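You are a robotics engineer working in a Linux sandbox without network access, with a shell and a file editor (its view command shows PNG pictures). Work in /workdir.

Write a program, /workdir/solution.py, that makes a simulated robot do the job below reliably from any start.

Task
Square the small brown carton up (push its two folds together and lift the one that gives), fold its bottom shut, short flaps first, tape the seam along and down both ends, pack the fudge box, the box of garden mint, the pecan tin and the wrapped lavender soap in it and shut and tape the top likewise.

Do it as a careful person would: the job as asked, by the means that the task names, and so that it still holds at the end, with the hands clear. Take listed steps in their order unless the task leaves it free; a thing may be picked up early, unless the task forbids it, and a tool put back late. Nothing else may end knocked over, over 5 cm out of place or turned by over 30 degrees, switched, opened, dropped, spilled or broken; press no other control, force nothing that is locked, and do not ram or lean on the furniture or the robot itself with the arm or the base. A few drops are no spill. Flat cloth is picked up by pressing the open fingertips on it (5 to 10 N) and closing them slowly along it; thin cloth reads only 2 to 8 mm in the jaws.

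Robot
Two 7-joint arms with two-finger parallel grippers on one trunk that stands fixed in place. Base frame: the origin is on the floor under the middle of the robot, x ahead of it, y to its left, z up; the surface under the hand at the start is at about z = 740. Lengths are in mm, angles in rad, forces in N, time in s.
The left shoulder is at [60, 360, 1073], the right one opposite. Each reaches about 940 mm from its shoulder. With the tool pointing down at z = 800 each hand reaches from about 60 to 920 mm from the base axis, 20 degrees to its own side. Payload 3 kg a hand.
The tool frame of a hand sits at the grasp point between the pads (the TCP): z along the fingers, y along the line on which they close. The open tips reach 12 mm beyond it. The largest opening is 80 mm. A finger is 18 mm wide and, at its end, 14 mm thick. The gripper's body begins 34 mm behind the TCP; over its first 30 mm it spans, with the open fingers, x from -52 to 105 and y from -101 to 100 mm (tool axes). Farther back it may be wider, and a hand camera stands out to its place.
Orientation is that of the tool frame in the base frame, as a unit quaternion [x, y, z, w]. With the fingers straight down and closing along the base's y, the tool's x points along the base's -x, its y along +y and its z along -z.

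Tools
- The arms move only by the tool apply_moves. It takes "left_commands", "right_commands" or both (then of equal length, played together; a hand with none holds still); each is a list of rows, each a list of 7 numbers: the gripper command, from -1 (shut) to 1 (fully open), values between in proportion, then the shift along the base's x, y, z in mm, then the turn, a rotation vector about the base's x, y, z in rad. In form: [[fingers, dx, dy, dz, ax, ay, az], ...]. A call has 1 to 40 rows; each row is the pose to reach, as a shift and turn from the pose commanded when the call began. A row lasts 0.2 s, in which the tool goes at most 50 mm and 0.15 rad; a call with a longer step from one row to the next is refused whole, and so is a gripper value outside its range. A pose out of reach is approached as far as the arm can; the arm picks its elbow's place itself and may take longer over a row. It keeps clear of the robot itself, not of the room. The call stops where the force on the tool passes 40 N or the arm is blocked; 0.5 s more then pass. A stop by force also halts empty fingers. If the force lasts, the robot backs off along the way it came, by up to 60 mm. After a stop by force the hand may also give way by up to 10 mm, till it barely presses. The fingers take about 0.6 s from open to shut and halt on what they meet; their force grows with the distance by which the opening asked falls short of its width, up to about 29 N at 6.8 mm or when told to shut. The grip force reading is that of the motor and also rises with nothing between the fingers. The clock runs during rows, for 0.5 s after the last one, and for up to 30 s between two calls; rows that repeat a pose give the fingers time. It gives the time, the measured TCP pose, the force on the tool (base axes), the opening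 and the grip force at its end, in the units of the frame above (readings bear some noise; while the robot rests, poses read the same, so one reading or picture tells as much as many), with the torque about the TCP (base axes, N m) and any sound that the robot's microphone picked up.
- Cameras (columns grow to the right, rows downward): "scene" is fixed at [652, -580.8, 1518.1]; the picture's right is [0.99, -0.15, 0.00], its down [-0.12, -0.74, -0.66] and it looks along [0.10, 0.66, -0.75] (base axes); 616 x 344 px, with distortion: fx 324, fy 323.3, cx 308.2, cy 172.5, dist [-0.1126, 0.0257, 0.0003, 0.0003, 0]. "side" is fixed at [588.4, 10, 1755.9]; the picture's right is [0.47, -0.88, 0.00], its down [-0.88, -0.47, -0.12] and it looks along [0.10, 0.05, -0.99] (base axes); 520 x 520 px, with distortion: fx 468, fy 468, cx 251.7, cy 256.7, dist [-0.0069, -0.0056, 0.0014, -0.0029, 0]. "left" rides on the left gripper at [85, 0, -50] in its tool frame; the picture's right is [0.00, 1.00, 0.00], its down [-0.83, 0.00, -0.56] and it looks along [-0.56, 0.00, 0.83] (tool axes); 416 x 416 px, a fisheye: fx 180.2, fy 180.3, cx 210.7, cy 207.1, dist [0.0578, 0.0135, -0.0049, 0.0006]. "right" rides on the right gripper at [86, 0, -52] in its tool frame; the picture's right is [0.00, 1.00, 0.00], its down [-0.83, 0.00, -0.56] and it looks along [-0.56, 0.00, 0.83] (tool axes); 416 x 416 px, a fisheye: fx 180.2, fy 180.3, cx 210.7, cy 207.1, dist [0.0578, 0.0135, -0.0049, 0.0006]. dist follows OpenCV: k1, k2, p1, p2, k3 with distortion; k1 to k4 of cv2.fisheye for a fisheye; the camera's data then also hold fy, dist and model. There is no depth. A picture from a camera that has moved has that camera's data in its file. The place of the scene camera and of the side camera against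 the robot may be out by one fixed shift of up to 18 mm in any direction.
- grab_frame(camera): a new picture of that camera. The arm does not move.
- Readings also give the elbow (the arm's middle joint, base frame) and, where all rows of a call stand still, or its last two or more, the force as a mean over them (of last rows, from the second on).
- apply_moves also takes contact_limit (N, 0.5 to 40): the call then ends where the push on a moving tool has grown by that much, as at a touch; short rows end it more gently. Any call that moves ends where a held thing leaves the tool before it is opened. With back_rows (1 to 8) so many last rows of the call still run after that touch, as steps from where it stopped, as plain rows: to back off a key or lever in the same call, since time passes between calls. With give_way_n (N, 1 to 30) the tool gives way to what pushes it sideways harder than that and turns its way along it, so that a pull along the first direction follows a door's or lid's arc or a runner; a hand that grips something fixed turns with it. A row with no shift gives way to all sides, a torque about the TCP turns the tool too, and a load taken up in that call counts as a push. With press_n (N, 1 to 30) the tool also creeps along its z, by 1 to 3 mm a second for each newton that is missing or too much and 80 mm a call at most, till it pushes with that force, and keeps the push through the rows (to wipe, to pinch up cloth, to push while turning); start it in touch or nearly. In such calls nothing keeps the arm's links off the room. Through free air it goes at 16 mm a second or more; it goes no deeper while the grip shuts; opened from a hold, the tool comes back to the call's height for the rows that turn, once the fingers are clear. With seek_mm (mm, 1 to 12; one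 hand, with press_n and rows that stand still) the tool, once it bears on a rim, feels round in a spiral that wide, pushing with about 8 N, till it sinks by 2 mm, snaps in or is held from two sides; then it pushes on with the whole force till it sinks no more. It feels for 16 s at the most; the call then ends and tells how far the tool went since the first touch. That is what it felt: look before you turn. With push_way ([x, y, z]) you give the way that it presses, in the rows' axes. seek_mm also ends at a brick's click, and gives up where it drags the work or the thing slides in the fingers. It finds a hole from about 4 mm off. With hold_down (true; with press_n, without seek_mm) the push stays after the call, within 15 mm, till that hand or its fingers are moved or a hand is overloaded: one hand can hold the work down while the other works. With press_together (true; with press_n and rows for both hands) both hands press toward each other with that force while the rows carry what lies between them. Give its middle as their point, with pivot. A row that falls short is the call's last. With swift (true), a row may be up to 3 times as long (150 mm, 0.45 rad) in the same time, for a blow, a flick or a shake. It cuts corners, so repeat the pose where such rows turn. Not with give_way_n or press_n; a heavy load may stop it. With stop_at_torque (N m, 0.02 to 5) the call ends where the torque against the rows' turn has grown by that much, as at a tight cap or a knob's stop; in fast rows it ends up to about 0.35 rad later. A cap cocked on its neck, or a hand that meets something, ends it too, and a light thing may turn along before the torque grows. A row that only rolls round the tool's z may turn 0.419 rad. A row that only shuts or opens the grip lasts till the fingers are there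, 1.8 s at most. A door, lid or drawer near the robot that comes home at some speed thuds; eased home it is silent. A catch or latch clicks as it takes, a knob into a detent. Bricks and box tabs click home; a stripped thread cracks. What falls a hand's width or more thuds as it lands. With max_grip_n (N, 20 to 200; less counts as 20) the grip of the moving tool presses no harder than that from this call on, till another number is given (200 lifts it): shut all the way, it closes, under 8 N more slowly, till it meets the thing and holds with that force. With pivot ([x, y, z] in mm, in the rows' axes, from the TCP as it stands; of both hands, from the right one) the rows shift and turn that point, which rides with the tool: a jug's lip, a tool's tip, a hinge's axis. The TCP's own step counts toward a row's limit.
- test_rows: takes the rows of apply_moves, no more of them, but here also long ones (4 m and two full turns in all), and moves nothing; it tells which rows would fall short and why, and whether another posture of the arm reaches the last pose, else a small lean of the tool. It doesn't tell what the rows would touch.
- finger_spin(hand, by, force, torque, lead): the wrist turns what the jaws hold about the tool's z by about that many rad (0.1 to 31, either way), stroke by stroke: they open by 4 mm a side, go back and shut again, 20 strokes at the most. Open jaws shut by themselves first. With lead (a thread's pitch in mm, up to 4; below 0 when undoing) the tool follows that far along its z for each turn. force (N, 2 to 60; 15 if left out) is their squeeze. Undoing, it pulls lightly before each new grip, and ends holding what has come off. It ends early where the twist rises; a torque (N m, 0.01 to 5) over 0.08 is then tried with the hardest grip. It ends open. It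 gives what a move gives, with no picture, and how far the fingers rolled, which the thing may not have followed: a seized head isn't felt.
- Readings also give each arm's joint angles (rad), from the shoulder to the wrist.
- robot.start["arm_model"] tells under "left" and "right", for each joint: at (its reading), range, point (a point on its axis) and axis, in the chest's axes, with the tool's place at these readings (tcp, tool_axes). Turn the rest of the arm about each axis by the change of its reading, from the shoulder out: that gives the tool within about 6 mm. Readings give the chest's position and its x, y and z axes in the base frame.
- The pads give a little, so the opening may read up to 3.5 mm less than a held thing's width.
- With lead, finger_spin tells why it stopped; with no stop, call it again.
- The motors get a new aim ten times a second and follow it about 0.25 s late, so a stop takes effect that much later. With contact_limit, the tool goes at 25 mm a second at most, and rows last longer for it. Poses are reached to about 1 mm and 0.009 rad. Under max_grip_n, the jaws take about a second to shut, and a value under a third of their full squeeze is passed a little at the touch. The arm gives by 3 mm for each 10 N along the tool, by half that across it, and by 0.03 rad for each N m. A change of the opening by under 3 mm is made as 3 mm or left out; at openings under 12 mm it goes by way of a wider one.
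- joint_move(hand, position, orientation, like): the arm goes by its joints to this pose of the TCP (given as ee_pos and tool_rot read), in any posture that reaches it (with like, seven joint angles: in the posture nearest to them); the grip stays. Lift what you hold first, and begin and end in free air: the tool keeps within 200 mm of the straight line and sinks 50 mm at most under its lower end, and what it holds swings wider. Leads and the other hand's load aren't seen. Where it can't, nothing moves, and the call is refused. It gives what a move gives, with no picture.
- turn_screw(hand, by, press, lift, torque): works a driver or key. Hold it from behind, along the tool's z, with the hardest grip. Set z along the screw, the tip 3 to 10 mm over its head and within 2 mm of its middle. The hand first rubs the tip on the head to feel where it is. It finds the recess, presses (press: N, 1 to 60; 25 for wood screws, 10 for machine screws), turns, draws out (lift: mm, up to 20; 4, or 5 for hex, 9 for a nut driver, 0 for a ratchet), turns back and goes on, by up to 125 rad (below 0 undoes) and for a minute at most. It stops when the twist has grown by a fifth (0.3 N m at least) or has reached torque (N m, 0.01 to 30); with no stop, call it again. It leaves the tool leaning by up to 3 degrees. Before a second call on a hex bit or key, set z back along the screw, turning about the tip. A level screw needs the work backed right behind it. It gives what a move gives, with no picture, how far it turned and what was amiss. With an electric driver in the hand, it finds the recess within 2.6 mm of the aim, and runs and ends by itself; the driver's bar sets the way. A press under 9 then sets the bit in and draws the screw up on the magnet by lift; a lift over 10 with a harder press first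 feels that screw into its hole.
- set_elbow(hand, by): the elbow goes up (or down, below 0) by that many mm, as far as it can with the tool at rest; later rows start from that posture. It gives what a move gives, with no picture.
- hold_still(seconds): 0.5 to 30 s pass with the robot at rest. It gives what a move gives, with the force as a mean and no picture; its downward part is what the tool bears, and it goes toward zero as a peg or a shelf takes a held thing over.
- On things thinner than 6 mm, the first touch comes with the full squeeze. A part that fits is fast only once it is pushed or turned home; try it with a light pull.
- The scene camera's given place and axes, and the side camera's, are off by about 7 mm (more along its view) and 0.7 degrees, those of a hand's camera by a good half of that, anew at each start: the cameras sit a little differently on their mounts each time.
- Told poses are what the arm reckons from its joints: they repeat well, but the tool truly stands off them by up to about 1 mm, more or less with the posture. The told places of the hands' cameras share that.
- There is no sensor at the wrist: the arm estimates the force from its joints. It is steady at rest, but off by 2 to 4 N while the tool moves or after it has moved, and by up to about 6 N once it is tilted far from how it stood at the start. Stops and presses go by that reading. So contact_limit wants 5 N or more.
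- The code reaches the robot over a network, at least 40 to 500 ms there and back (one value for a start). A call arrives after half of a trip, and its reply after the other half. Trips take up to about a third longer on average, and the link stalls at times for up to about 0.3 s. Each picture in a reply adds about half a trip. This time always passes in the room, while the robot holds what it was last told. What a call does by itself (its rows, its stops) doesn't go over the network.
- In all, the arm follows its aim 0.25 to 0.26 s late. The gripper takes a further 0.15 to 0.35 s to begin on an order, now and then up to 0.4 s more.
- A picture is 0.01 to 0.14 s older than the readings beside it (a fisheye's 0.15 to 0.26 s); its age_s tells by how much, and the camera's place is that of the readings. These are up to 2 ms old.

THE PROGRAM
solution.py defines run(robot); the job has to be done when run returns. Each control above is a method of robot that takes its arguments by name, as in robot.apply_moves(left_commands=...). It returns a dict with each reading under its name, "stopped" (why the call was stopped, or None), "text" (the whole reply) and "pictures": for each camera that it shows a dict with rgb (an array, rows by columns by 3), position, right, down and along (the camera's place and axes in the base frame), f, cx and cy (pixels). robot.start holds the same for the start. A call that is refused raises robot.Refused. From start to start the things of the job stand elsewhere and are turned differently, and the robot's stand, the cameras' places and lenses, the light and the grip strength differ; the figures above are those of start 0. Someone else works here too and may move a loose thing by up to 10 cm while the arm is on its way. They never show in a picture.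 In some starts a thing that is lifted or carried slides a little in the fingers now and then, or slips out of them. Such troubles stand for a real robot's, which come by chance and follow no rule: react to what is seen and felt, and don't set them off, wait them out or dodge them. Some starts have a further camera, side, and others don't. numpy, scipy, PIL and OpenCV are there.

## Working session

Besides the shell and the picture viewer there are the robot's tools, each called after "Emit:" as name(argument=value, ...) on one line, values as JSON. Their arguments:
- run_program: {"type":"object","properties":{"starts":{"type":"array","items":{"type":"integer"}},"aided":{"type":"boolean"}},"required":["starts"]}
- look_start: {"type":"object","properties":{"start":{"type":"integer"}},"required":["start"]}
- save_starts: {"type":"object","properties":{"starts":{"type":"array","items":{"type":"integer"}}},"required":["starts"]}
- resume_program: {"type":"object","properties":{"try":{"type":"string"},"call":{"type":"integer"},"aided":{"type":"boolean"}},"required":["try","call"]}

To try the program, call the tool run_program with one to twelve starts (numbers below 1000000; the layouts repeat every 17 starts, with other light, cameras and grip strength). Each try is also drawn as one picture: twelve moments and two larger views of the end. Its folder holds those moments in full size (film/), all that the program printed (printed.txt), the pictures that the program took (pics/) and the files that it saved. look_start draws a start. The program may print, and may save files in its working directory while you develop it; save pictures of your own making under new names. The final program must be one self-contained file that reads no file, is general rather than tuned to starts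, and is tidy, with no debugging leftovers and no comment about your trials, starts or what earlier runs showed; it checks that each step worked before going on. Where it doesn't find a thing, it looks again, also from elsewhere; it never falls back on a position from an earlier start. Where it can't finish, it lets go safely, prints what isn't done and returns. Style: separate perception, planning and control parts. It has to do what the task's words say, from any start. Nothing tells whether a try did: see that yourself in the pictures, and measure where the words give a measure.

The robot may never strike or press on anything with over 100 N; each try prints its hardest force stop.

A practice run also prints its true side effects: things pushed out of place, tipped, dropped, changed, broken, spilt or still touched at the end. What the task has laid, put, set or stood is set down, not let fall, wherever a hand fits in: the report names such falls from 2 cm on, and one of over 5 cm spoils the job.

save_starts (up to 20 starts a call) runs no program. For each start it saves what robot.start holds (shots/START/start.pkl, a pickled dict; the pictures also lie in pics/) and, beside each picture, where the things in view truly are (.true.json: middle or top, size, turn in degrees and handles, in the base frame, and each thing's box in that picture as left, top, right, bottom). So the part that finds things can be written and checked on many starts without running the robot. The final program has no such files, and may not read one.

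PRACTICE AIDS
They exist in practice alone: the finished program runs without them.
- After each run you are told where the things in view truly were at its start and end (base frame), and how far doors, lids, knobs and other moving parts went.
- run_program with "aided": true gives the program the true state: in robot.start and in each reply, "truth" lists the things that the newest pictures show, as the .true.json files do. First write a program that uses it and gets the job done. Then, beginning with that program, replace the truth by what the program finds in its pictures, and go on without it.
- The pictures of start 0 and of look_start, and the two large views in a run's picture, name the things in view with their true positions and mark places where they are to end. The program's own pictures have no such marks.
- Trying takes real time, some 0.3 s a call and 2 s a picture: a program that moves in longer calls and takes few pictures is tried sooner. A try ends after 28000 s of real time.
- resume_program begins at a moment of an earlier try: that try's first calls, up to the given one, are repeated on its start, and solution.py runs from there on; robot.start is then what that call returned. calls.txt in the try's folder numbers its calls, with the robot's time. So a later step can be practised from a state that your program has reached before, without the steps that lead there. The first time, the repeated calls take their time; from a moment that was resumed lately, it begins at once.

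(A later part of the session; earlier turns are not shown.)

```bash
cd /workdir; cat src/c_perception.py
```

```text
# ======================================================================================
# Perception
# ======================================================================================

FINGERS_IN_PICTURE = np.array([(0, 416), (0, 300), (70, 290), (115, 240), (160, 245), (160, 322),
                               (262, 322), (262, 245), (305, 240), (350, 290), (416, 300),
                               (416, 416)], np.int32)
HUES = {'card': (49.5, 75, 0.12, 0.75), 'table': (15, 49.5, 0.1, 0.8), 'red': (-35, 14, 0.5, 9),
        'green': (92, 175, 0.15, 9), 'purple': (-95, -35, 0.15, 9), 'blue': (-160, -100, 0.25, 9),
        'orange': (35, 72, 0.75, 9)}
LABELLED = ('red', 'green', 'purple')


def ramp(value, middle, width):
    return np.clip((value - middle) / width + 0.5, 0, 1)


def sample(image, pixels):
    """The image's values at these pixels, which may come in any shape."""
    flat = pixels.reshape(-1, 2).astype(np.float32)
    padded = np.resize(flat, (len(flat) // 1024 + 1, 1024, 2))
    values = cv2.remap(image, padded, None, cv2.INTER_LINEAR, borderMode=cv2.BORDER_REPLICATE)
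    return values.reshape(-1, *image.shape[2:])[:len(flat)].reshape(
        pixels.shape[:-1] + image.shape[2:])


class Camera:
    """What is learnt about a hand's camera: its colour cast and how it sits on its mount."""

    def __init__(self, picture):
        palm = np.median(picture['rgb'][350:380, 150:270].reshape(-1, 3), 0)
        self.balance = (palm.mean() / palm).astype(np.float32)
        self.mount = np.zeros(6)


class View:
    """A picture of a hand's camera."""

    def __init__(self, picture, camera):
        self.picture, self.camera = picture, camera
        self.rgb = cv2.GaussianBlur(picture['rgb'].astype(np.float32), (0, 0), 0.7) * camera.balance
        red, green, blue = np.log(cv2.GaussianBlur(self.rgb, (0, 0), 0.7) + 3).transpose(2, 0, 1)
        self.hue = np.degrees(np.arctan2(green - blue, red - green))
        self.saturation = np.hypot(green - blue, red - green)
        self.free = np.zeros(self.hue.shape, np.float32)
        cv2.circle(self.free, (round(picture['cx']), round(picture['cy'])), 198, 1, -1)
        cv2.fillPoly(self.free, [FINGERS_IN_PICTURE], 0)
        self.brightness = green - np.median(green[self.free > 0])
        self.told_axes = np.column_stack([picture['right'], picture['down'], picture['along']])
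        self._likeness = {}

    @property
    def eye(self):
        return self.picture['position'] + self.told_axes @ self.camera.mount[:3]

    def project(self, points):
        turn = cv2.Rodrigues(np.radians(self.camera.mount[3:]))[0]
        x, y, z = np.moveaxis((points - self.eye) @ (self.told_axes @ turn), -1, 0)
        r = np.hypot(x, y) + 1e-9
        angle = np.arctan2(r, z)
        scale = angle * np.polyval([*self.picture['dist'][::-1], 1], angle * angle) / r
        return np.stack([self.picture['cx'] + self.picture['f'] * x * scale,
                         self.picture['cy'] + self.picture['fy'] * y * scale], -1)

    def like(self, colour):
        """How much each pixel looks like a thing of this colour, from 0 to 1."""
        if colour not in self._likeness:
            white = self._whitish()
            if colour == 'gun':
                likeness = np.maximum(self._tinted('blue'), self._tinted('orange'))
            elif colour == 'white':
                likeness = white
            else:
                likeness = self._tinted(colour)
            if colour in LABELLED:
                core = cv2.erode(likeness, np.ones((3, 3)))
                likeness = np.maximum(likeness, cv2.morphologyEx(
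                    np.maximum(likeness, white * cv2.dilate(core, np.ones((17, 17)))),
                    cv2.MORPH_CLOSE, np.ones((5, 5))))
            self._likeness[colour] = likeness
        return self._likeness[colour]

    def _whitish(self):
        """White, or in a shadow at least paler and brighter than what is around it."""
        saturation, brightness = (cv2.GaussianBlur(image, (0, 0), 18)
                                  for image in (self.saturation, self.brightness))
        return (ramp(np.maximum(0.17, 0.7 * saturation), self.saturation, 0.06)
                * ramp(self.brightness, np.minimum(0, brightness), 0.3))

    def _tinted(self, colour):
        low, high, pale, deep = HUES[colour]
        return (ramp(self.hue, low, 8) * ramp(-self.hue, -high, 8)
                * ramp(self.saturation, pale, 0.08) * ramp(-self.saturation, -deep, 0.1))


class Edges:
    """The points on a model's edges that a view shows, and which of them are on its outline."""

    def __init__(self, view, blocks, cover=(), only=None):
        self.view = view
        eye = view.eye
        parts = []
        for k, (shape, centre, axes) in enumerate(blocks):
            if only is None or k in only:
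                rays = shape.points - axes.T @ (eye - centre)
                rim = (rays * shape.faces_a).sum(1) * (rays * shape.faces_b).sum(1) < 0
                out = np.cross(shape.tangents[rim], rays[rim])
                out *= np.sign((out * (shape.faces_a + shape.faces_b)[rim]).sum(1))[:, None]
                parts.append((np.full(rim.sum(), k), shape.points[rim], out @ axes.T))
        self.block, self.local, out = map(np.concatenate, zip(*parts))
        out /= np.linalg.norm(out, axis=1)[:, None] + 1e-9
        points = self.placed(blocks)
        depth = np.linalg.norm(points - eye, axis=1)

        def gap(rays, among):
            return (np.min([block.entry(eye, rays) for block in among], 0) - 1) * depth
        behind = gap(points + 2.5 * out - eye, blocks)
        shown = ((gap(points - eye, [*blocks, *cover]) > -1) & (behind > 8)
                 & (sample(view.free, view.project(points)) > 0.9))
        self.block, self.local = self.block[shown], self.local[shown]
        self.points, self.out = points[shown], out[shown]
        self.outline = np.isinf(np.minimum(behind, gap(points + 6 * out - eye, blocks)))[shown]
        self.pixels = view.project(self.points)
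        normals = view.project(self.points + self.out) - self.pixels
        self.normals = normals / np.linalg.norm(normals, axis=1)[:, None]

    def placed(self, blocks):
        centres = np.array([block.centre for block in blocks])[self.block]
        axes = np.array([block.axes for block in blocks])[self.block]
        return centres + np.einsum('nij,nj->ni', axes, self.local)

    def across(self, image, offsets):
        """The image along the normal of each edge point, so many pixels outward from it."""
        pixels = self.pixels[:, None] + self.normals[:, None] * np.asarray(offsets)[:, None]
        along = self.normals[:, None, ::-1] * (1.3, -1.3)
        return sum(sample(image, pixels + along * k) for k in (-1, 0, 1)) / 3

    def strength(self, colour, offsets):
        """How clearly the picture has the expected edge at these offsets."""
        inside, outside = (self.across(self.view.rgb, offsets + d) for d in (-0.8, 0.8))
        step = np.linalg.norm(inside - outside, axis=2)
        brightness = self.across(self.view.rgb, [-2, 0, 2]).mean((1, 2))
        like = self.view.like(colour)
        gate = self.across(like, offsets - 2.2) * np.where(
            self.outline[:, None], 1 - self.across(like, offsets + 2.2), 0.7)
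        return step / (brightness[:, None] + 30) * (gate + 0.15)

    def match(self, colour, reach):
        """Finds the edges in the picture, within reach pixels, and weighs them."""
        offsets = np.arange(-reach - 0.5, reach + 0.6, 0.25)
        strength = self.strength(colour, offsets)
        best = (strength * np.exp(-0.5 * (offsets / reach) ** 2)).argmax(1)
        rows = np.arange(len(best))
        inside, outside = (self.across(self.view.rgb, offsets + d) for d in (-0.8, 0.8))
        step = np.linalg.norm(inside - outside, axis=2)
        best = np.where(np.abs(offsets - offsets[best, None]) <= 1, step, 0).argmax(1)
        self.found = self.pixels + self.normals * offsets[best, None]
        self.weights = np.sqrt(np.clip(strength[rows, best] / 0.12, 0, 1))

    def misses(self, blocks):
        pixels = self.view.project(self.placed(blocks))
        return ((pixels - self.found) * self.normals).sum(1) * self.weights


def agreement(views, thing, cover=()):
    """How well the thing's outline parts its colour from the rest: near 1 if it is there."""
    contrasts = []
    for view in views:
        edges = Edges(view, thing.blocks(), cover)
        inside, outside = edges.across(view.like(thing.colour), [-2.5, 2.5]).T
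        contrasts += list((inside - outside)[edges.outline])
    return np.sum(contrasts) / max(len(contrasts), 20)


def search(views, thing, span, step, turns, cover=()):
    """The place on a grid about the thing where its outline fits the pictures best."""
    xs, ys = (np.arange(-(half // step), half // step + 1) * step for half in span)
    shifts = grid_of(xs, ys, [0])[:, None]
    likes = [(cv2.GaussianBlur(view.like(thing.colour), (0, 0), 1.0) - 0.3) * view.free
             for view in views]
    best, best_score = thing, -np.inf
    for turn in turns:
        turned = replace(thing, heading=thing.heading + turn)
        scores = np.zeros(len(shifts))
        for view, like in zip(views, likes):
            edges = Edges(view, turned.blocks(), cover)
            chosen = np.flatnonzero(edges.outline)
            if len(chosen) >= 8:
                chosen = chosen[np.linspace(0, len(chosen) - 1, 40).astype(int)]
                for side in (-1, 1):
                    points = edges.points[chosen] + edges.out[chosen] * side * (1 + 0.6 * step)
                    scores -= side * sample(like, view.project(points + shifts)).mean(1)
        if scores.max() > best_score:
            dx, dy, _ = shifts[scores.argmax(), 0]
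            best, best_score = turned.moved(thing.x + dx, thing.y + dy, turned.heading), scores.max()
    return best


def refine(views, colour, build, spreads, cover=(), reaches=(5, 3, 2, 1.5)):
    """Fits the changes that build takes, each about as large as its spread, to the edges."""
    changes = np.zeros(len(spreads))
    for reach in reaches:
        edges = [Edges(view, build(changes).blocks(), cover) for view in views]
        edges = [each for each in edges if len(each.points)]
        for each in edges:
            each.match(colour, reach)

        def misses(trial):
            blocks = build(trial).blocks()
            return np.concatenate([each.misses(blocks) for each in edges] + [np.zeros(0)])
        base = misses(changes)
        slopes = np.column_stack([(misses(changes + nudge) - base) * 100
                                  for nudge in np.diag(spreads / 100)])
        step = np.zeros(len(spreads))
        for _ in range(8):
            weighted = slopes.T / (1 + ((base + slopes @ step) * 3 / reach) ** 2)
            step = -np.linalg.solve(weighted @ slopes + np.eye(len(step)),
                                    weighted @ base + changes / spreads)
        changes = changes + step * spreads
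    return build(changes)


def refine_place(views, thing, cover=()):
    def build(changes):
        return thing.moved(*place_of(thing) + changes)
    return refine(views, thing.colour, build, vec(20, 20, 10), cover)


def calibrate(views, carton):
    """Learns how the cameras sit on their mounts from several views of the flat carton."""
    cameras = list({id(view.camera): view.camera for view in views}.values())

    def build(changes):
        for camera, mount in zip(cameras, changes[3:].reshape(-1, 6)):
            camera.mount = mount
        return carton.moved(*place_of(carton) + changes[:3])
    spreads = np.r_[20, 20, 10, np.tile([3, 3, 3, 0.3, 0.3, 0.3], len(cameras))]
    return refine(views, carton.colour, build, spreads, reaches=(8, 6, 4, 3, 2, 1.5))


def find_flat_carton(views):
    """The flat carton, with +u toward the fold that lifts, which is the farther from the slots."""
    carton = search(views, Carton(700, -100, -90), (200, 350), 16, range(-90, 90, 6))
    carton = refine_place(views, search(views, carton, (16, 16), 4, range(-6, 7, 2)))
    if agreement(views, carton) < 0.5:
        return None

    def slot_darkness(carton):
        along = np.arange(-12, 13)
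        points = np.array([[carton.point(WIDTH - (LENGTH + WIDTH) / 2 + u, side * v, TABLE + 9)
                            for side in (1, -1) for v in range(60, 120, 4)] for u in along])
        profiles = [sample(view.brightness, view.project(points)).mean(1) for view in views]
        return sum(np.median(profile) - profile.min() for profile in profiles)
    return max(carton, replace(carton, heading=wrap(carton.heading + 180)), key=slot_darkness)


MAP_X, MAP_Y, MAP_STEP = 380.0, -700.0, 4.0


class Table:
    """Where the table's front edge is, and how far each place on it is from other things."""

    def __init__(self, views, carton, tray):
        xs, ys = MAP_X + MAP_STEP * np.arange(200), MAP_Y + MAP_STEP * np.arange(300)
        grid = np.stack(np.meshgrid(xs, ys, [TABLE], indexing='ij'), -1)[:, :, 0]
        steps, bare = [], 0
        for view in views:
            pixels = view.project(grid)
            free = sample(view.free, pixels)
            colours = np.log(sample(view.rgb, pixels) + 10)
            steps.append(np.linalg.norm(colours[2:] - colours[:-2], axis=2) * free[1:-1])
            bare = np.maximum(bare, sample(view.like('table'), pixels) * free)
        middle = (ys > -500) & (ys < 300)
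        self.edge = xs[1 + np.percentile(sum(steps)[:80, middle], 40, axis=1).argmax()]
        taken = ((bare < 0.3) & (carton.beyond(grid, FLAT_LENGTH, FLAT_WIDTH) > 10)
                 & (grid[..., 0] > self.edge + 12)) | (tray.beyond(grid, TRAY_SIDE, TRAY_SIDE) < 0)
        taken = cv2.morphologyEx(taken.astype(np.uint8), cv2.MORPH_OPEN, np.ones((4, 4), np.uint8))
        self.distances = cv2.distanceTransform(1 - taken, cv2.DIST_L2, 5) * MAP_STEP

    def room(self, points):
        """The distance of each point from the nearest other thing, seen from above."""
        return sample(self.distances, (points[..., 1::-1] - (MAP_Y, MAP_X)) / MAP_STEP)


def find_item(kind, views, near, span, cover=(), foot=TRAY_FLOOR):
    """The item near this place, or None. In the shade of a cover it need not show as well."""
    turns = [0] if kind is TIN else range(-90, 90, 15)
    item = search(views, Item(near[0], near[1], 0, kind, foot), span, 6, turns, cover)
    item = refine_place(views, search(views, item, (6, 6), 3, (-8, -4, 0, 4, 8), cover), cover)
    return item if agreement(views, item, cover) > kind.agreement * (0.6 if cover else 1) else None


def find_gun(views, near, span):
    """The tape gun near this place, or None."""
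    gun = search(views, Gun(near[0], near[1], 0), span, 10, range(-180, 180, 10))
    gun = refine_place(views, search(views, gun, (12, 12), 3, range(-9, 10, 3)))
    handle = np.array([gun.point(u, -15.5, TABLE + 44) for u in range(-140, -40, 10)])
    blue = max(sample(view.like('blue'), view.project(handle)).mean() for view in views)
    return gun if agreement(views, gun) > 0.25 and blue > 0.4 else None


def scan_flap(views, carton, flap):
    """The carton with this flap at the angle that the pictures bear out best."""
    def support(angle):
        blocks = carton.with_flaps([flap], angle).blocks()
        total = -((angle - carton.flaps[flap]) / 60) ** 2
        for view in views:
            edges = Edges(view, blocks, only=[4 + flap])
            if len(edges.points):
                strength = edges.strength('card', np.arange(-1.5, 1.6, 0.75)).max(1)
                total += (np.minimum(strength / 0.15, 1) - 0.4).sum()
        return total
    return carton.with_flaps([flap], max(range(-100, 101, 4), key=support))


def with_corner(carton, corner):
    """The lying carton opened to another angle, with the same wall resting where it did."""
    x, y, _ = carton.point(WIDTH / 2 * (cos(corner) - cos(carton.corner)), 0, 0)
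    return replace(carton, x=x, y=y, corner=corner)


def fit_carton(views, guess, loose):
    """The carton close to the guess, with the angles of the flaps that may stand anyhow."""
    carton = search(views, guess, (20, 20), 5, range(-9, 10, 3))
    if carton.stance == LYING:
        carton = max((with_corner(carton, corner) for corner in (carton.corner, *range(2, 120, 6))),
                     key=partial(agreement, views))
    carton = refine_place(views, carton)
    for flap in loose:
        carton = scan_flap(views, carton, flap)

    def build(changes):
        return replace(carton.moved(*place_of(carton) + changes[:3]),
                       corner=carton.corner + changes[3], flaps=tuple(carton.flaps + changes[4:8]),
                       other_flaps=tuple(carton.other_flaps + changes[8:]))
    spreads = np.r_[10, 10, 5, 3, [5 if flap in loose else 1 for flap in range(4)], [1] * 4]
    return refine(views, 'card', build, spreads, reaches=(4, 3, 2, 1.5))


def find_carton(views, guesses, loose):
    """The carton at or near one of the guesses, the likeliest of them first; or None."""
    fits = [fit_carton(views, guesses[0], loose)]
    if agreement(views, fits[0]) > 0.66:
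        return fits[0]
    if guesses[0].stance == LYING:
        guesses = [replace(guesses[0], corner=corner) for corner in (2, 22, 40, 60, 86)]
    elif guesses[0].corner < 80:
        guesses = [*guesses, replace(guesses[0], corner=86)]
    rough = [search(views, guess, (156, 156), 12, range(-50, 51, 10)) for guess in guesses]
    rough = [search(views, each, (12, 12), 4, (-4, 0, 4)) for each in rough]
    rough.sort(key=partial(agreement, views), reverse=True)
    fits += [fit_carton(views, guess, loose) for guess in rough[:3]]
    best = max(fits, key=partial(agreement, views))
    return best if agreement(views, best) > 0.55 else None


def tape_shares(views, carton):
    """On what share of the seam and of its run down each end the pictures show tape."""
    top, u = carton.top, carton.u
    seam = [top + u * along for along in range(-95, 96, 10)]
    ends = [[top + side * u * (LENGTH / 2 + CARD) - Z * down for down in range(12, 41, 4)]
            for side in (1, -1)]
    shares = []
    for points, normal in zip((seam, *ends), (Z, u, -u)):
        points = np.array(points)[:, None] + carton.v * vec(-8, 8, -48, 48)[:, None]
        taped = np.zeros(len(points), bool)
        for view in views:
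            if unit(view.eye - points.mean((0, 1))) @ normal > 0.15:
                red, _, blue = np.moveaxis(np.log(sample(view.rgb, view.project(points)) + 3), -1, 0)
                warmth = red - blue
                taped |= warmth[:, :2].min(1) - warmth[:, 2:].mean(1) > 0.15
        shares.append(taped.mean())
    return shares
```

```bash
cd /workdir; cat src/d_planning.py
```

```text
# ======================================================================================
# Planning: places for the carton
# ======================================================================================

ACROSS, ALONG = -90.0, -20.0
FLAT_OUTLINE = cuboid(FLAT_LENGTH, FLAT_WIDTH, 1, 25).points[:, :2]
SQUARING_ROOM = np.array([(-212, -40), (-212, -10), (-212, 10), (-212, 40), (205, 0), (220, 0)])


def shortfall(value, wanted):
    return np.maximum(wanted - value, 0) ** 2


def crowding(table, places, points, wanted):
    """How far these points of a thing fall short of the wanted room, at each x, y and heading."""
    x, y, heading = np.moveaxis(np.asarray(places, float)[..., None], -2, 0)
    c, s = np.cos(np.radians(heading)), np.sin(np.radians(heading))
    u, v = points.T
    room = table.room(np.stack([x + u * c - v * s, y + u * s + v * c], -1))
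    return shortfall(room, wanted).sum(-1)


def squaring_place(table, carton, slack):
    """A place where the flat carton can be squared: its own, if that is within slack of the best."""
    best = vec(max(table.edge + 95, 650), -130, ACROSS - 4)
    grid = grid_of(range(-30, 31, 15), range(-100, 101, 10), range(-20, 21, 4))
    places = np.vstack([place_of(carton), best + grid])
    costs = ((((places - best) / (25, 60, 9)) ** 2).sum(1)
             + crowding(table, places, FLAT_OUTLINE, 15) / 100
             + crowding(table, places, SQUARING_ROOM, 15) / 30)
    costs[places[:, 0] < table.edge + 75] += 100
    costs[0] -= slack
    return carton.moved(*places[costs.argmin()])


def sliding_way(table, carton, goal):
    """Places along a way on which the flat carton passes the other things."""
    start, end = place_of(carton), place_of(goal)
    end[2] = start[2] + wrap(end[2] - start[2])
    middle = (start + end) / 2
    turns = vec(-0.5, 0, 0.5) * (end[2] - start[2])
    vias = middle + grid_of(range(-40, 41, 20), range(-120, 121, 20), turns)
    vias = vias[vias[:, 0] >= min(start[0], end[0], table.edge + 80) - 1]
    ways = np.concatenate([np.linspace(start, vias, 8, False), np.linspace(vias, end, 9)])
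    costs = crowding(table, ways, FLAT_OUTLINE, 15).sum(0) + ((vias - middle) ** 2).sum(1) / 10
    return ways[:, costs.argmin()]


def working_place(table, carton, heading, room):
    """A place near the table's front edge, in the left hand's reach, with this much room around it."""
    best = vec(max(table.edge + 125, 620), -110, heading)
    places = best + grid_of((0, -15, -30, -40), range(-110, 90, 5), [0])
    stretch = np.linalg.norm(places[:, :2] - shoulder('left')[:2], axis=1)
    costs = (crowding(table, places, np.zeros((1, 2)), room) + 3 * shortfall(814 - stretch, 0)
             + ((places - best) ** 2 / (3, 20, 1)).sum(1))
    return carton.moved(*places[costs.argmin()])


def packing_place(table, carton, items):
    """A place that the left hand reaches and that leaves it room to take the things."""
    def cost(place):
        goal = carton.moved(*place)
        total = ((place - best) ** 2 / (20, 20, 10)).sum()
        for packing in PACKINGS:
            total += shortfall(clearance(goal, packing.grip(items[packing.kind], goal)), 30)
            total += shortfall(spare_reach('left', packing.release(goal).at_height(900)), 35)
        return total
    best = vec(max(table.edge + 115, 620), -100, ACROSS - 15)
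    places = best + grid_of((0, -20, -40), range(-100, 21, 10), (0, 8, 16, 24))
    return carton.moved(*min(places, key=cost))


# ======================================================================================
# Planning: poses of the hands
# ======================================================================================

CAMERA_IN_HAND = vec(85, 0, -50)
FINGERTIP = vec(9, 14, 12)
HAND_BODY = np.array([(x, y, z) for z in (-34, -115) for x, y in (
    *((x, y) for x in (-20, 20) for y in (-101, -60, 60, 101)),
    *((x, y) for x in (-52, 65, 110) for y in (-30, 30)))])
WRIST, WRIST_OFFSET, ARM = 210.0, 88.0, 715.0


def shoulder(hand):
    return vec(60, 360 * SIDE[hand], 1073)


def spare_reach(hand, pose):
    x, y, z = pose.R.T @ (pose.p - shoulder(hand))
    return ARM - math.hypot(math.hypot(x, y) - WRIST_OFFSET, z - WRIST)


def clearance(carton, pose):
    """How far the hand's body stays from the open carton with its long flaps spread."""
    return carton.beyond(pose.p + HAND_BODY @ pose.R.T, LENGTH + 2 * CARD, WIDTH + 2 * FLAP).min()


def within_reach(hand, pose):
    toward = unit(at_height(shoulder(hand) - pose.p, 0))
    return pose.shifted(toward * max(0, 30 - spare_reach(hand, pose)))


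def looking(hand, target, side, distance, height):
    """A hand whose camera looks at the target from this heading, distance and height."""
    eye = target + level(side) * distance + Z * height
    for lean in np.linspace(max(0.0, math.degrees(math.atan2(distance, height)) - 16), -10, 6):
        R = downward(level(side), lean)
        pose = Pose(eye - R @ CAMERA_IN_HAND, R, 80)
        if spare_reach(hand, pose) > 30:
            break
    return within_reach(hand, pose)


SURVEY_SHIFTS = (vec(0, 0, 0), vec(70, -60, -30), vec(-90, 60, 0))


def surveying(hand, shift):
    return Pose(vec(620, 170 if hand == 'left' else -300, 1170) + shift, DOWN, 80)


def parked(hand):
    return Pose(vec(560, 240 if hand == 'left' else -360, 1130), DOWN, 80)


def calibration_poses(carton):
    return [[within_reach(hand, Pose(vec(carton.x - 15, carton.y + 175 * SIDE[hand], z),
                                     about(Z, -SIDE[hand] * twist) @ DOWN, 80)) for hand in HANDS]
            for z, twist in ((1000, 90), (900, 160), (900, 20))]


def watching_poses(carton, side=110):
    return [looking(hand, carton.centre, SIDE[hand] * side, 240, 280) for hand in HANDS]


def tape_watching_poses(carton):
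    """One camera on the near end and the seam, the other on the far end and the seam."""
    return [looking('left', carton.top - carton.u * 80, carton.heading + 130, 170, 200),
            looking('right', carton.top + carton.u * 90, carton.heading - 50, 170, 170)]


def touching(point, normal, R, grip=0.0):
    """The pose in which the fingertips meet a surface with this normal at this point."""
    corner = -np.clip(R.T @ normal * 8, -1, 1) * (FINGERTIP + Y * grip / 2)
    return Pose(point - R @ at_height(corner, FINGERTIP[2]), R, grip)


def carried(pose, start, end):
    """The pose that rides with a thing from one of its places to another."""
    turn = about(Z, end.heading - start.heading)
    return pose._replace(p=vec(end.x, end.y, 0) + turn @ (pose.p - vec(start.x, start.y, 0)),
                         R=turn @ pose.R)


def carrying(pose, start, *stations):
    """The way of a hand that takes a thing from its place through others."""
    way = []
    for a, b in zip((start, *stations), stations):
        count = 1 + int(max(abs(b.heading - a.heading) / 3.5, math.hypot(b.x - a.x, b.y - a.y) / 15))
        way += [carried(pose, start, start.moved(*place))
                for place in np.linspace(place_of(a), place_of(b), count + 1)[1:]]
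    return way


def squaring_slide(carton, goal):
    """Stations that end with a pull to the left, in which the table's drag squares the open tube."""
    return [goal.moved(goal.x, min(carton.y, goal.y - 80), goal.heading), goal]


def dragging(carton, way):
    """Two fingertips that press on the flat carton and take it along the way."""
    left = 90 - (way[-1, 2] - way[0, 2]) / 2
    for nearer in range(0, 81, 20):
        middle = vec(carton.x - nearer, carton.y, TABLE + 2 * CARD - 5.5)
        poses = [touching(middle + out * (90 - nearer / 4), Z, downward(out, 12 + nearer / 8))
                 for out in (level(left), -level(left))]
        if min(map(spare_reach, HANDS, poses)) > 15:
            break
    return [[carried(pose, carton, carton.moved(*place)) for pose in poses] for place in way]


def flattening(carton, poses, first):
    """The way on which fingertips that rest on the half open tube press it flat."""
    radii = [min(WIDTH, (pose.p - carton.centre) @ carton.u + FLAT_LENGTH / 2) for pose in poses]
    return [[pose.shifted((Z * sin(corner) + carton.u * (cos(corner) - 1)) * radius)
             for pose, radius in zip(poses, radii)] for corner in np.arange(2, first + 2, 2)[::-1]]


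class Squaring:
    """The poses for squaring: the left hand pushes one fold, the right one lifts the other."""

    def __init__(self, carton):
        self.u = carton.u
        self.start = carton.point((LENGTH + WIDTH * cos(carton.corner)) / 2, 0, TABLE + CARD)
        x, y, _ = self.end(88) - self.u * (LENGTH / 2 + WIDTH * cos(88))
        self.squared = replace(carton, x=x, y=y, corner=88)

    def end(self, corner):
        """The point under the lifted fold, which moves toward the left hand as the tube gets square."""
        return self.start - self.u * np.interp(corner, (55, 88), (0, 60))

    def _fingertip(self, point, way, lean):
        R = downward(way, -lean)
        return Pose(point - R @ (FINGERTIP * (1, 0, 1)), R, 0)

    def pushing(self, corner, squeeze):
        lean = float(np.clip(corner - 18, 0, 52))
        height = 1.5 + 18 * sin(lean) + min(lean / 6, 3)
        fold = self.end(corner) - self.u * (LENGTH + WIDTH * cos(corner))
        inward = squeeze - CARD * sin(corner) + max(0, height - 5) * cos(corner) / sin(corner)
        return self._fingertip(fold + self.u * inward + Z * (height - CARD), self.u, lean)

    def lifting(self, corner, squeeze):
        fold = self.end(corner) + Z * WIDTH * sin(corner)
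        return self._fingertip(fold + self.u * (CARD * sin(corner) - squeeze) - Z * 7.2, -self.u, -4)

    def both(self, corner, squeeze):
        return self.pushing(corner, squeeze), self.lifting(corner, squeeze)

    def clawing(self, corner, along=0.0, up=0.0):
        """The open hand over the lifted fold: one pad behind it, the other fingertip on top."""
        R = tool_axes(-Z * cos(15) - self.u * sin(15), -self.u)
        fold = (self.end(corner) + Z * (WIDTH * sin(corner) + CARD + up)
                + self.u * (CARD * sin(corner) + along))
        return Pose(fold - self.u * 70 / cos(15) - R @ vec(0, 35, FINGERTIP[2]), R, 70)

    def overbending(self, corner, up):
        along = WIDTH * (cos(corner) - cos(88)) - 4
        if corner > 90:
            along -= 18 * cos(corner) / sin(corner)
        return self.clawing(corner, along, up)


def standing_up(carton):
    """The right hand takes the lying tube by its upper near flap and stands it on its far flaps."""
    away = carton.v
    hinge = carton.centre + (Z * (WIDTH * sin(carton.corner) + CARD) - away * LONG_HEIGHT) / 2
    hinge += carton.u * WIDTH / 2 * cos(carton.corner)
    pinch = Pose(hinge - away * 53, about(Z, -8) @ tool_axes(away, -Z), 0)
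    pivot = carton.point(0, FLAT_WIDTH / 2, TABLE)
    way = []
    for angle in range(5, 91, 5):
        turn = about(carton.u, -angle)
        back = (FLAT_WIDTH + WIDTH + CARD) / 2 * min(1, angle / 45)
        way.append(Pose(pivot - away * back + turn @ (pinch.p - pivot), turn @ pinch.R, 0))
    return pinch, way


def flap_plane(carton, flap, angle):
    """A flap's hinge, the way out along the flap at this angle, and its outer face's normal."""
    hinge, inward = carton.hinge(flap)
    return hinge, Z * cos(angle) + inward * sin(angle), Z * sin(angle) - inward * cos(angle)


def pinching(carton, flap, angle, camera_way, out=55):
    hinge, along, _ = flap_plane(carton, flap, angle)
    return Pose(hinge + along * out, tool_axes(-along, cross(camera_way, along)), 0)


def on_short_flaps(carton, angle, gap=0.0, out=None):
    """Both hands, shut, on the outer faces of the short flaps, turned so as to pass each other."""
    poses = []
    for flap in (NEAR_END, FAR_END):
        hinge, along, normal = flap_plane(carton, flap, angle)
        inward = carton.hinge(flap)[1]
        side = cross(Z, inward)
        R = about(side, -15) @ downward(side * sin(50) - inward * cos(50))
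        reach = out or np.interp(angle, (0, 50, 90, 135), (62, 55, 38, 36))
        poses.append(touching(hinge + along * reach + normal * (CARD / 2 + gap) - side * 14,
                              normal, R))
    return poses


def on_long_flaps(carton, angle, gap=0.0):
    """Both hands, half open, on the outer faces of the long flaps."""
    poses = []
    for flap in LONG_FLAPS:
        hinge, along, normal = flap_plane(carton, flap, angle)
        R = downward(-carton.hinge(flap)[1], 25)
        point = hinge + along * np.interp(angle, (0, 50, 90), (60, 56, 40)) + normal * (CARD / 2 + gap)
        corner = vec(-np.clip((65 - angle) / 7, -1, 1), 0, 1) * FINGERTIP
        poses.append(Pose(point - R @ corner, R, 50))
    return poses


def inside_long_flaps(carton, angle, gap=0.0):
    """Both hands, half open, on the inner faces of the long flaps."""
    poses = []
    for flap in LONG_FLAPS:
        hinge, along, normal = flap_plane(carton, flap, angle)
        point = hinge + along * np.interp(-angle, (0, 60, 110), (56, 52, 48)) - normal * (CARD / 2 + gap)
        poses.append(touching(point, -normal, downward(-carton.hinge(flap)[1], 8), 50))
    return poses


def holding_shut(carton):
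    """The open left hand across the near end of the seam, a fingertip on each long flap."""
    return touching(carton.top - carton.u * 70, Z, downward(-carton.u, 40)).opened(80)


def steadying(carton):
    """The left hand on the left long flap, clear of the tape gun's way."""
    return touching(carton.top + carton.v * 58, Z, downward(carton.v, 30)).opened(40)


class Rolling:
    """Both hands squeeze the long walls and roll the carton a quarter turn away from the robot."""

    def __init__(self, carton):
        self.v, self.start = carton.v, carton.centre
        u = carton.u
        if carton.stance == ON_FLAPS:
            self.camera, self.leans, self.lift = unit(Z - u), (10, 0), 45
            self.hold = self.camera * 9 - u * 35
            self.after = replace(carton.moved(*carton.point(15, 0, 0)[:2], carton.heading),
                                 stance=ON_END, flaps=carton.other_flaps, other_flaps=(90,) * 4)
        else:
            self.camera, self.leans, self.lift = -u, (0, 10), 25
            self.hold = Z * 45 - u * 44
            self.after = replace(carton.moved(*carton.point(-15, 0, 0)[:2], carton.heading),
                                 stance=UPRIGHT)

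    def hands(self, centre, angle, gap):
        turn = about(self.v, angle)
        lean, camera = np.interp(angle, (0, 90), self.leans), turn @ self.camera
        poses = []
        for side in (self.v, -self.v):
            fingers = -side * cos(lean) - camera * sin(lean)
            R = tool_axes(fingers, cross(fingers, camera))
            point = centre + turn @ self.hold + side * (WIDTH / 2 + CARD + gap)
            poses.append(Pose(point - R @ (FINGERTIP * (1, 0, 1)), R, 60))
        return poses

    def way(self, gap):
        high = self.start + Z * self.lift
        over = at_height(self.after.centre, high[2])
        return [self.hands(high + (over - high) * angle / 90, angle, gap) for angle in range(0, 91, 5)]


GUN_GRIP, GUN_ROLLER = vec(-33, -17, -2), vec(139, -48, 0)
GUN_HANDLE = 22.0
GUN_NOSE = ((-29, 10), (-25, 12))


def gun_axes(heading, pitch):
    """The gun stood up in its working plane, its nose pitched down."""
    return about(Z, heading) @ about(Y, pitch) @ about(X, 90)


def gun_close_looks(gun):
    return [looking('right', gun.point(0, 0, TABLE + 30), gun.facing(60).heading + side, 50, 220)
            for side in (180, 140)]


def gun_raising(gun):
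    """From the grip on the lying gun, the way that stands it up while its nose slides on the table."""
    whole = Rotation.from_matrix(gun_axes(0, 50)).as_rotvec()
    grip = gun.point(*GUN_GRIP[:2], 0)
    for pull in range(0, 161, 20):
        way = []
        for share in np.linspace(0, 1, 21):
            axes = (about(Z, gun.heading + wrap(ALONG - gun.heading) * min(1, share * 1.5))
                    @ Rotation.from_rotvec(whole * share).as_matrix())
            up = axes[2]
            lowest = min((GUN_ROLLER + Z * z - GUN_GRIP) @ up - radius * math.hypot(up[0], up[1])
                         for z, radius in GUN_NOSE)
            height = TABLE - lowest + max(0, share - 0.65) * 160
            way.append(Pose(at_height(grip - X * pull * min(1, share * 1.5), height), axes @ DOWN, 0))
        if min(spare_reach('right', pose) for pose in way[4:]) > 25:
            break
    return way


def taping(carton, along, up, pitch):
    """The right hand with the gun's roller in the plane of the seam, from the middle of the top."""
    axes = gun_axes(carton.heading, pitch)
    roller = carton.top + carton.u * along + Z * up
    return Pose(roller + axes @ (GUN_GRIP - GUN_ROLLER), axes @ DOWN, 0)


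def taping_way(carton, *stations):
    """The poses from one station of the roller to the next, each as along, up and pitch."""
    return [taping(carton, *station) for start, end in zip(stations, stations[1:])
            for station in np.linspace(start, end, 2 + int(abs(end[2] - start[2]) / 8))[1:]]


class Packing(NamedTuple):
    """How an item is held and where it goes. The palm only fits in the middle of the carton, so the
    things lie in two stacks side by side, and the hand leans to keep its camera over the wall."""
    kind: Kind
    lengthwise: bool
    lean: float
    off_middle: float
    across: float
    release_height: float
    foot: float

    @property
    def span(self):
        return self.kind.length if self.lengthwise else self.kind.width

    def grip(self, item, carton):
        """The handiest pose in which the left hand can take the item beside the carton."""
        outward = heading_of(item.point(0, 0, 0) - shoulder('left'))
        if self.kind is TIN:
            ways = [level(outward + 15)]
        else:
            ways = [item.v, -item.v] if self.lengthwise else [item.u, -item.u]

        def pose(way, extra_lean):
            p = item.point(0, 0, item.foot + self.kind.height + 2) + way * self.off_middle
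            return Pose(p, downward(way, -self.lean - extra_lean), min(80, self.span + 22))

        def cost(choice):
            way, extra_lean = choice
            return (abs(wrap(heading_of(way) - outward - 80)) + 20 * extra_lean
                    + shortfall(spare_reach('left', pose(*choice)), 25)
                    + shortfall(clearance(carton, pose(*choice)), 20))
        return pose(*min(((way, extra_lean) for way in ways for extra_lean in (0, 5, 10)), key=cost))

    def close_looks(self, carton, item):
        grip = self.grip(item, carton).opened(80)
        return [within_reach('left', grip.shifted(Z * height - grip.R[:, 0] * 40))
                for height in (190, 135)]

    def release(self, carton):
        return Pose(carton.point(0, self.across, self.release_height),
                    downward(carton.v, -self.lean), 0)

    def packed(self, carton):
        x, y, _ = carton.point(0, self.across - self.off_middle, 0)
        return Item(x, y, carton.heading + (0 if self.lengthwise else 90), self.kind, self.foot)


PACKINGS = (Packing(FUDGE, False, 12, 27, -6, 790, 747), Packing(MINT, True, 24, 0, 40, 789, 747),
            Packing(TIN, False, 18, 0, 40, 827, 787), Packing(SOAP, False, 10, 25, -8, 804, 779))
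```

```bash
cd /workdir; cat src/e_control.py
```

```text
# ======================================================================================
# Control
# ======================================================================================

ABOVE_THINGS, SINKING_STEP = 1000.0, 17.0
MID_TWIST = {'left': -78.0, 'right': 62.0}
USUAL_JOINTS = {'left': [-0.1, 0.0, 0.6, 2.0, 0.4, 0.8, -0.9],
                'right': [0.8, -0.3, -0.7, 2.2, 0.2, 0.9, -1.2]}
HAND_FORWARD_JOINTS = [0.6, 0.45, 0.0, 2.45, -2.3, 1.4, 1.4]


def swing_and_twist(hand, R):
    """A rotation as its swing from straight down and its twist within the wrist's range."""
    axis = np.cross(-Z, R[:, 2])
    size = np.linalg.norm(axis)
    swing = axis / size * math.atan2(size, -R[2, 2]) if size > 1e-9 else axis
    rest = Rotation.from_rotvec(-swing).as_matrix() @ R @ DOWN.T
    twist = wrap(heading_of(rest[:, 0]) - MID_TWIST[hand]) + MID_TWIST[hand]
    return vec(swing[0], swing[1], twist)


def turning(hand, start, end):
    """The rotation at a share of the way between two, never through the wrist's stop."""
    if min(start[2, 2], end[2, 2]) > -0.5:
        whole = Rotation.from_matrix(end @ start.T).as_rotvec()
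        return lambda share: Rotation.from_rotvec(whole * share).as_matrix() @ start
    a, b = swing_and_twist(hand, start), swing_and_twist(hand, end)

    def rotation(share):
        x, y, twist = a + (b - a) * share
        return Rotation.from_rotvec((x, y, 0)).as_matrix() @ about(Z, twist) @ DOWN
    return rotation


def angle_between(A, B):
    return Rotation.from_matrix(B @ A.T).magnitude()


class Arms:
    """Moves the hands through poses and keeps the newest readings."""

    def __init__(self, robot):
        self.robot = robot
        self.reading = robot.start
        self.heard = []
        self.aim = {hand: self.measured(hand) for hand in HANDS}

    def measured(self, hand):
        R = Rotation.from_quat(self.reading[hand + '_tool_rot']).as_matrix()
        return Pose(vec(*self.reading[hand + '_ee_pos']), R, self.width(hand))

    def width(self, hand):
        return self.reading[hand + '_gripper_width']

    def force(self, hand):
        return vec(*self.reading[hand + '_ft_force'])

    def holds(self, hand):
        return self.aim[hand].grip == 0 and self.width(hand) > 12

    def move(self, left=None, right=None, step=47.0, turn=0.135, may_stop=False, **options):
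        """Takes the hands through a pose or a list of poses each; says if they got there."""
        ways = {hand: [way] if isinstance(way, Pose) else list(way)
                for hand, way in zip(HANDS, (left, right)) if way is not None}
        rows = self._rows(ways, step, turn)
        self.heard = []
        for first in range(0, max(map(len, rows.values())), 40):
            fault = self._play({hand: rows[hand][first:first + 40] for hand in rows}, options)
            if fault and may_stop:
                return False
            if fault:
                raise fault
        return True

    def move_one(self, hand, way, **options):
        return self.move(**{hand: way}, **options)

    def move_pairs(self, pairs, **options):
        return self.move([pair[0] for pair in pairs], [pair[1] for pair in pairs], **options)

    def set_grip(self, hand, grip, **options):
        self.move_one(hand, self.aim[hand].opened(grip), **options)

    def wait(self, seconds):
        self.reading = self.robot.hold_still(seconds=seconds)

    def swing(self, hand, pose, joints=None):
        """Takes a hand through free air by its joints, into the usual posture or the one given."""
        try:
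            self.reading = self.robot.joint_move(
                hand=hand, position=pose.p.tolist(), like=joints or USUAL_JOINTS[hand],
                orientation=Rotation.from_matrix(pose.R).as_quat().tolist())
        except self.robot.Refused as refusal:
            raise OutOfReach(str(refusal)) from None
        fault = self.reading['stopped']
        self.aim[hand] = (self.measured(hand) if fault else pose).opened(self.aim[hand].grip)
        if fault:
            raise Trouble(fault)

    def travel(self, left=None, right=None):
        """Takes the hands through free air: straight, or by their joints where these run out."""
        try:
            self.move(left, right)
        except OutOfReach:
            for hand, pose in zip(HANDS, (left, right)):
                if pose:
                    self.swing(hand, pose)

    def unwind(self, hand):
        """Puts the arm back in its usual posture, with the hand where it is."""
        if abs(self.reading[hand + '_joint angles'][2] - USUAL_JOINTS[hand][2]) > 0.45:
            with suppress(OutOfReach):
                self.swing(hand, self.aim[hand])

    def picture(self, hand):
        return self.robot.grab_frame(camera=hand)['pictures'][hand]

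    def _rows(self, ways, step, turn):
        rows = {hand: [] for hand in ways}
        last = {hand: self.aim[hand] for hand in ways}
        for k in range(max(map(len, ways.values()))):
            goal = {hand: way[min(k, len(way) - 1)] for hand, way in ways.items()}
            turns = {hand: turning(hand, last[hand].R, goal[hand].R) for hand in ways}
            count = 1
            for hand in ways:
                samples = [turns[hand](i / 6) for i in range(7)]
                rate = 6 * max(map(angle_between, samples, samples[1:]))
                shift = goal[hand].p - last[hand].p
                sinking = -shift[2] / SINKING_STEP * (goal[hand].p[2] < ABOVE_THINGS)
                count = max(count, math.ceil(max(np.linalg.norm(shift) / step, rate / turn, sinking)))
            for hand in ways:
                a, b = last[hand], goal[hand]
                rows[hand] += [Pose(a.p + (b.p - a.p) * i / count, turns[hand](i / count), b.grip)
                               for i in range(1, count + 1)]
            last = goal
        return rows

    def _play(self, rows, options):
        """One call of the robot; gives what went wrong in it, if anything did."""
        commands = {}
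        for hand, poses in rows.items():
            aim = self.aim[hand]
            commands[hand + '_commands'] = [
                [float(np.clip(pose.grip / 40 - 1, -1, 1)), *(pose.p - aim.p).tolist(),
                 *Rotation.from_matrix(pose.R @ aim.R.T).as_rotvec().tolist()] for pose in poses]
        self.reading = self.robot.apply_moves(**commands, **options)
        text = self.reading['text']
        for line in text.splitlines():
            if 'heard:' in line:
                self.heard += line.split('heard:')[1].replace(',', ' ').split()
        fault = self.reading['stopped'] and Trouble(self.reading['stopped'])
        for hand, poses in rows.items():
            self.aim[hand] = poses[-1]
            miss = np.linalg.norm(self.measured(hand).p - poses[-1].p)
            if not fault and 'out of reach' in text and miss > 6:
                fault = OutOfReach('a hand could not reach its place')
        if fault:
            for hand in rows:
                self.aim[hand] = self.measured(hand).opened(self.aim[hand].grip)
        return fault
```

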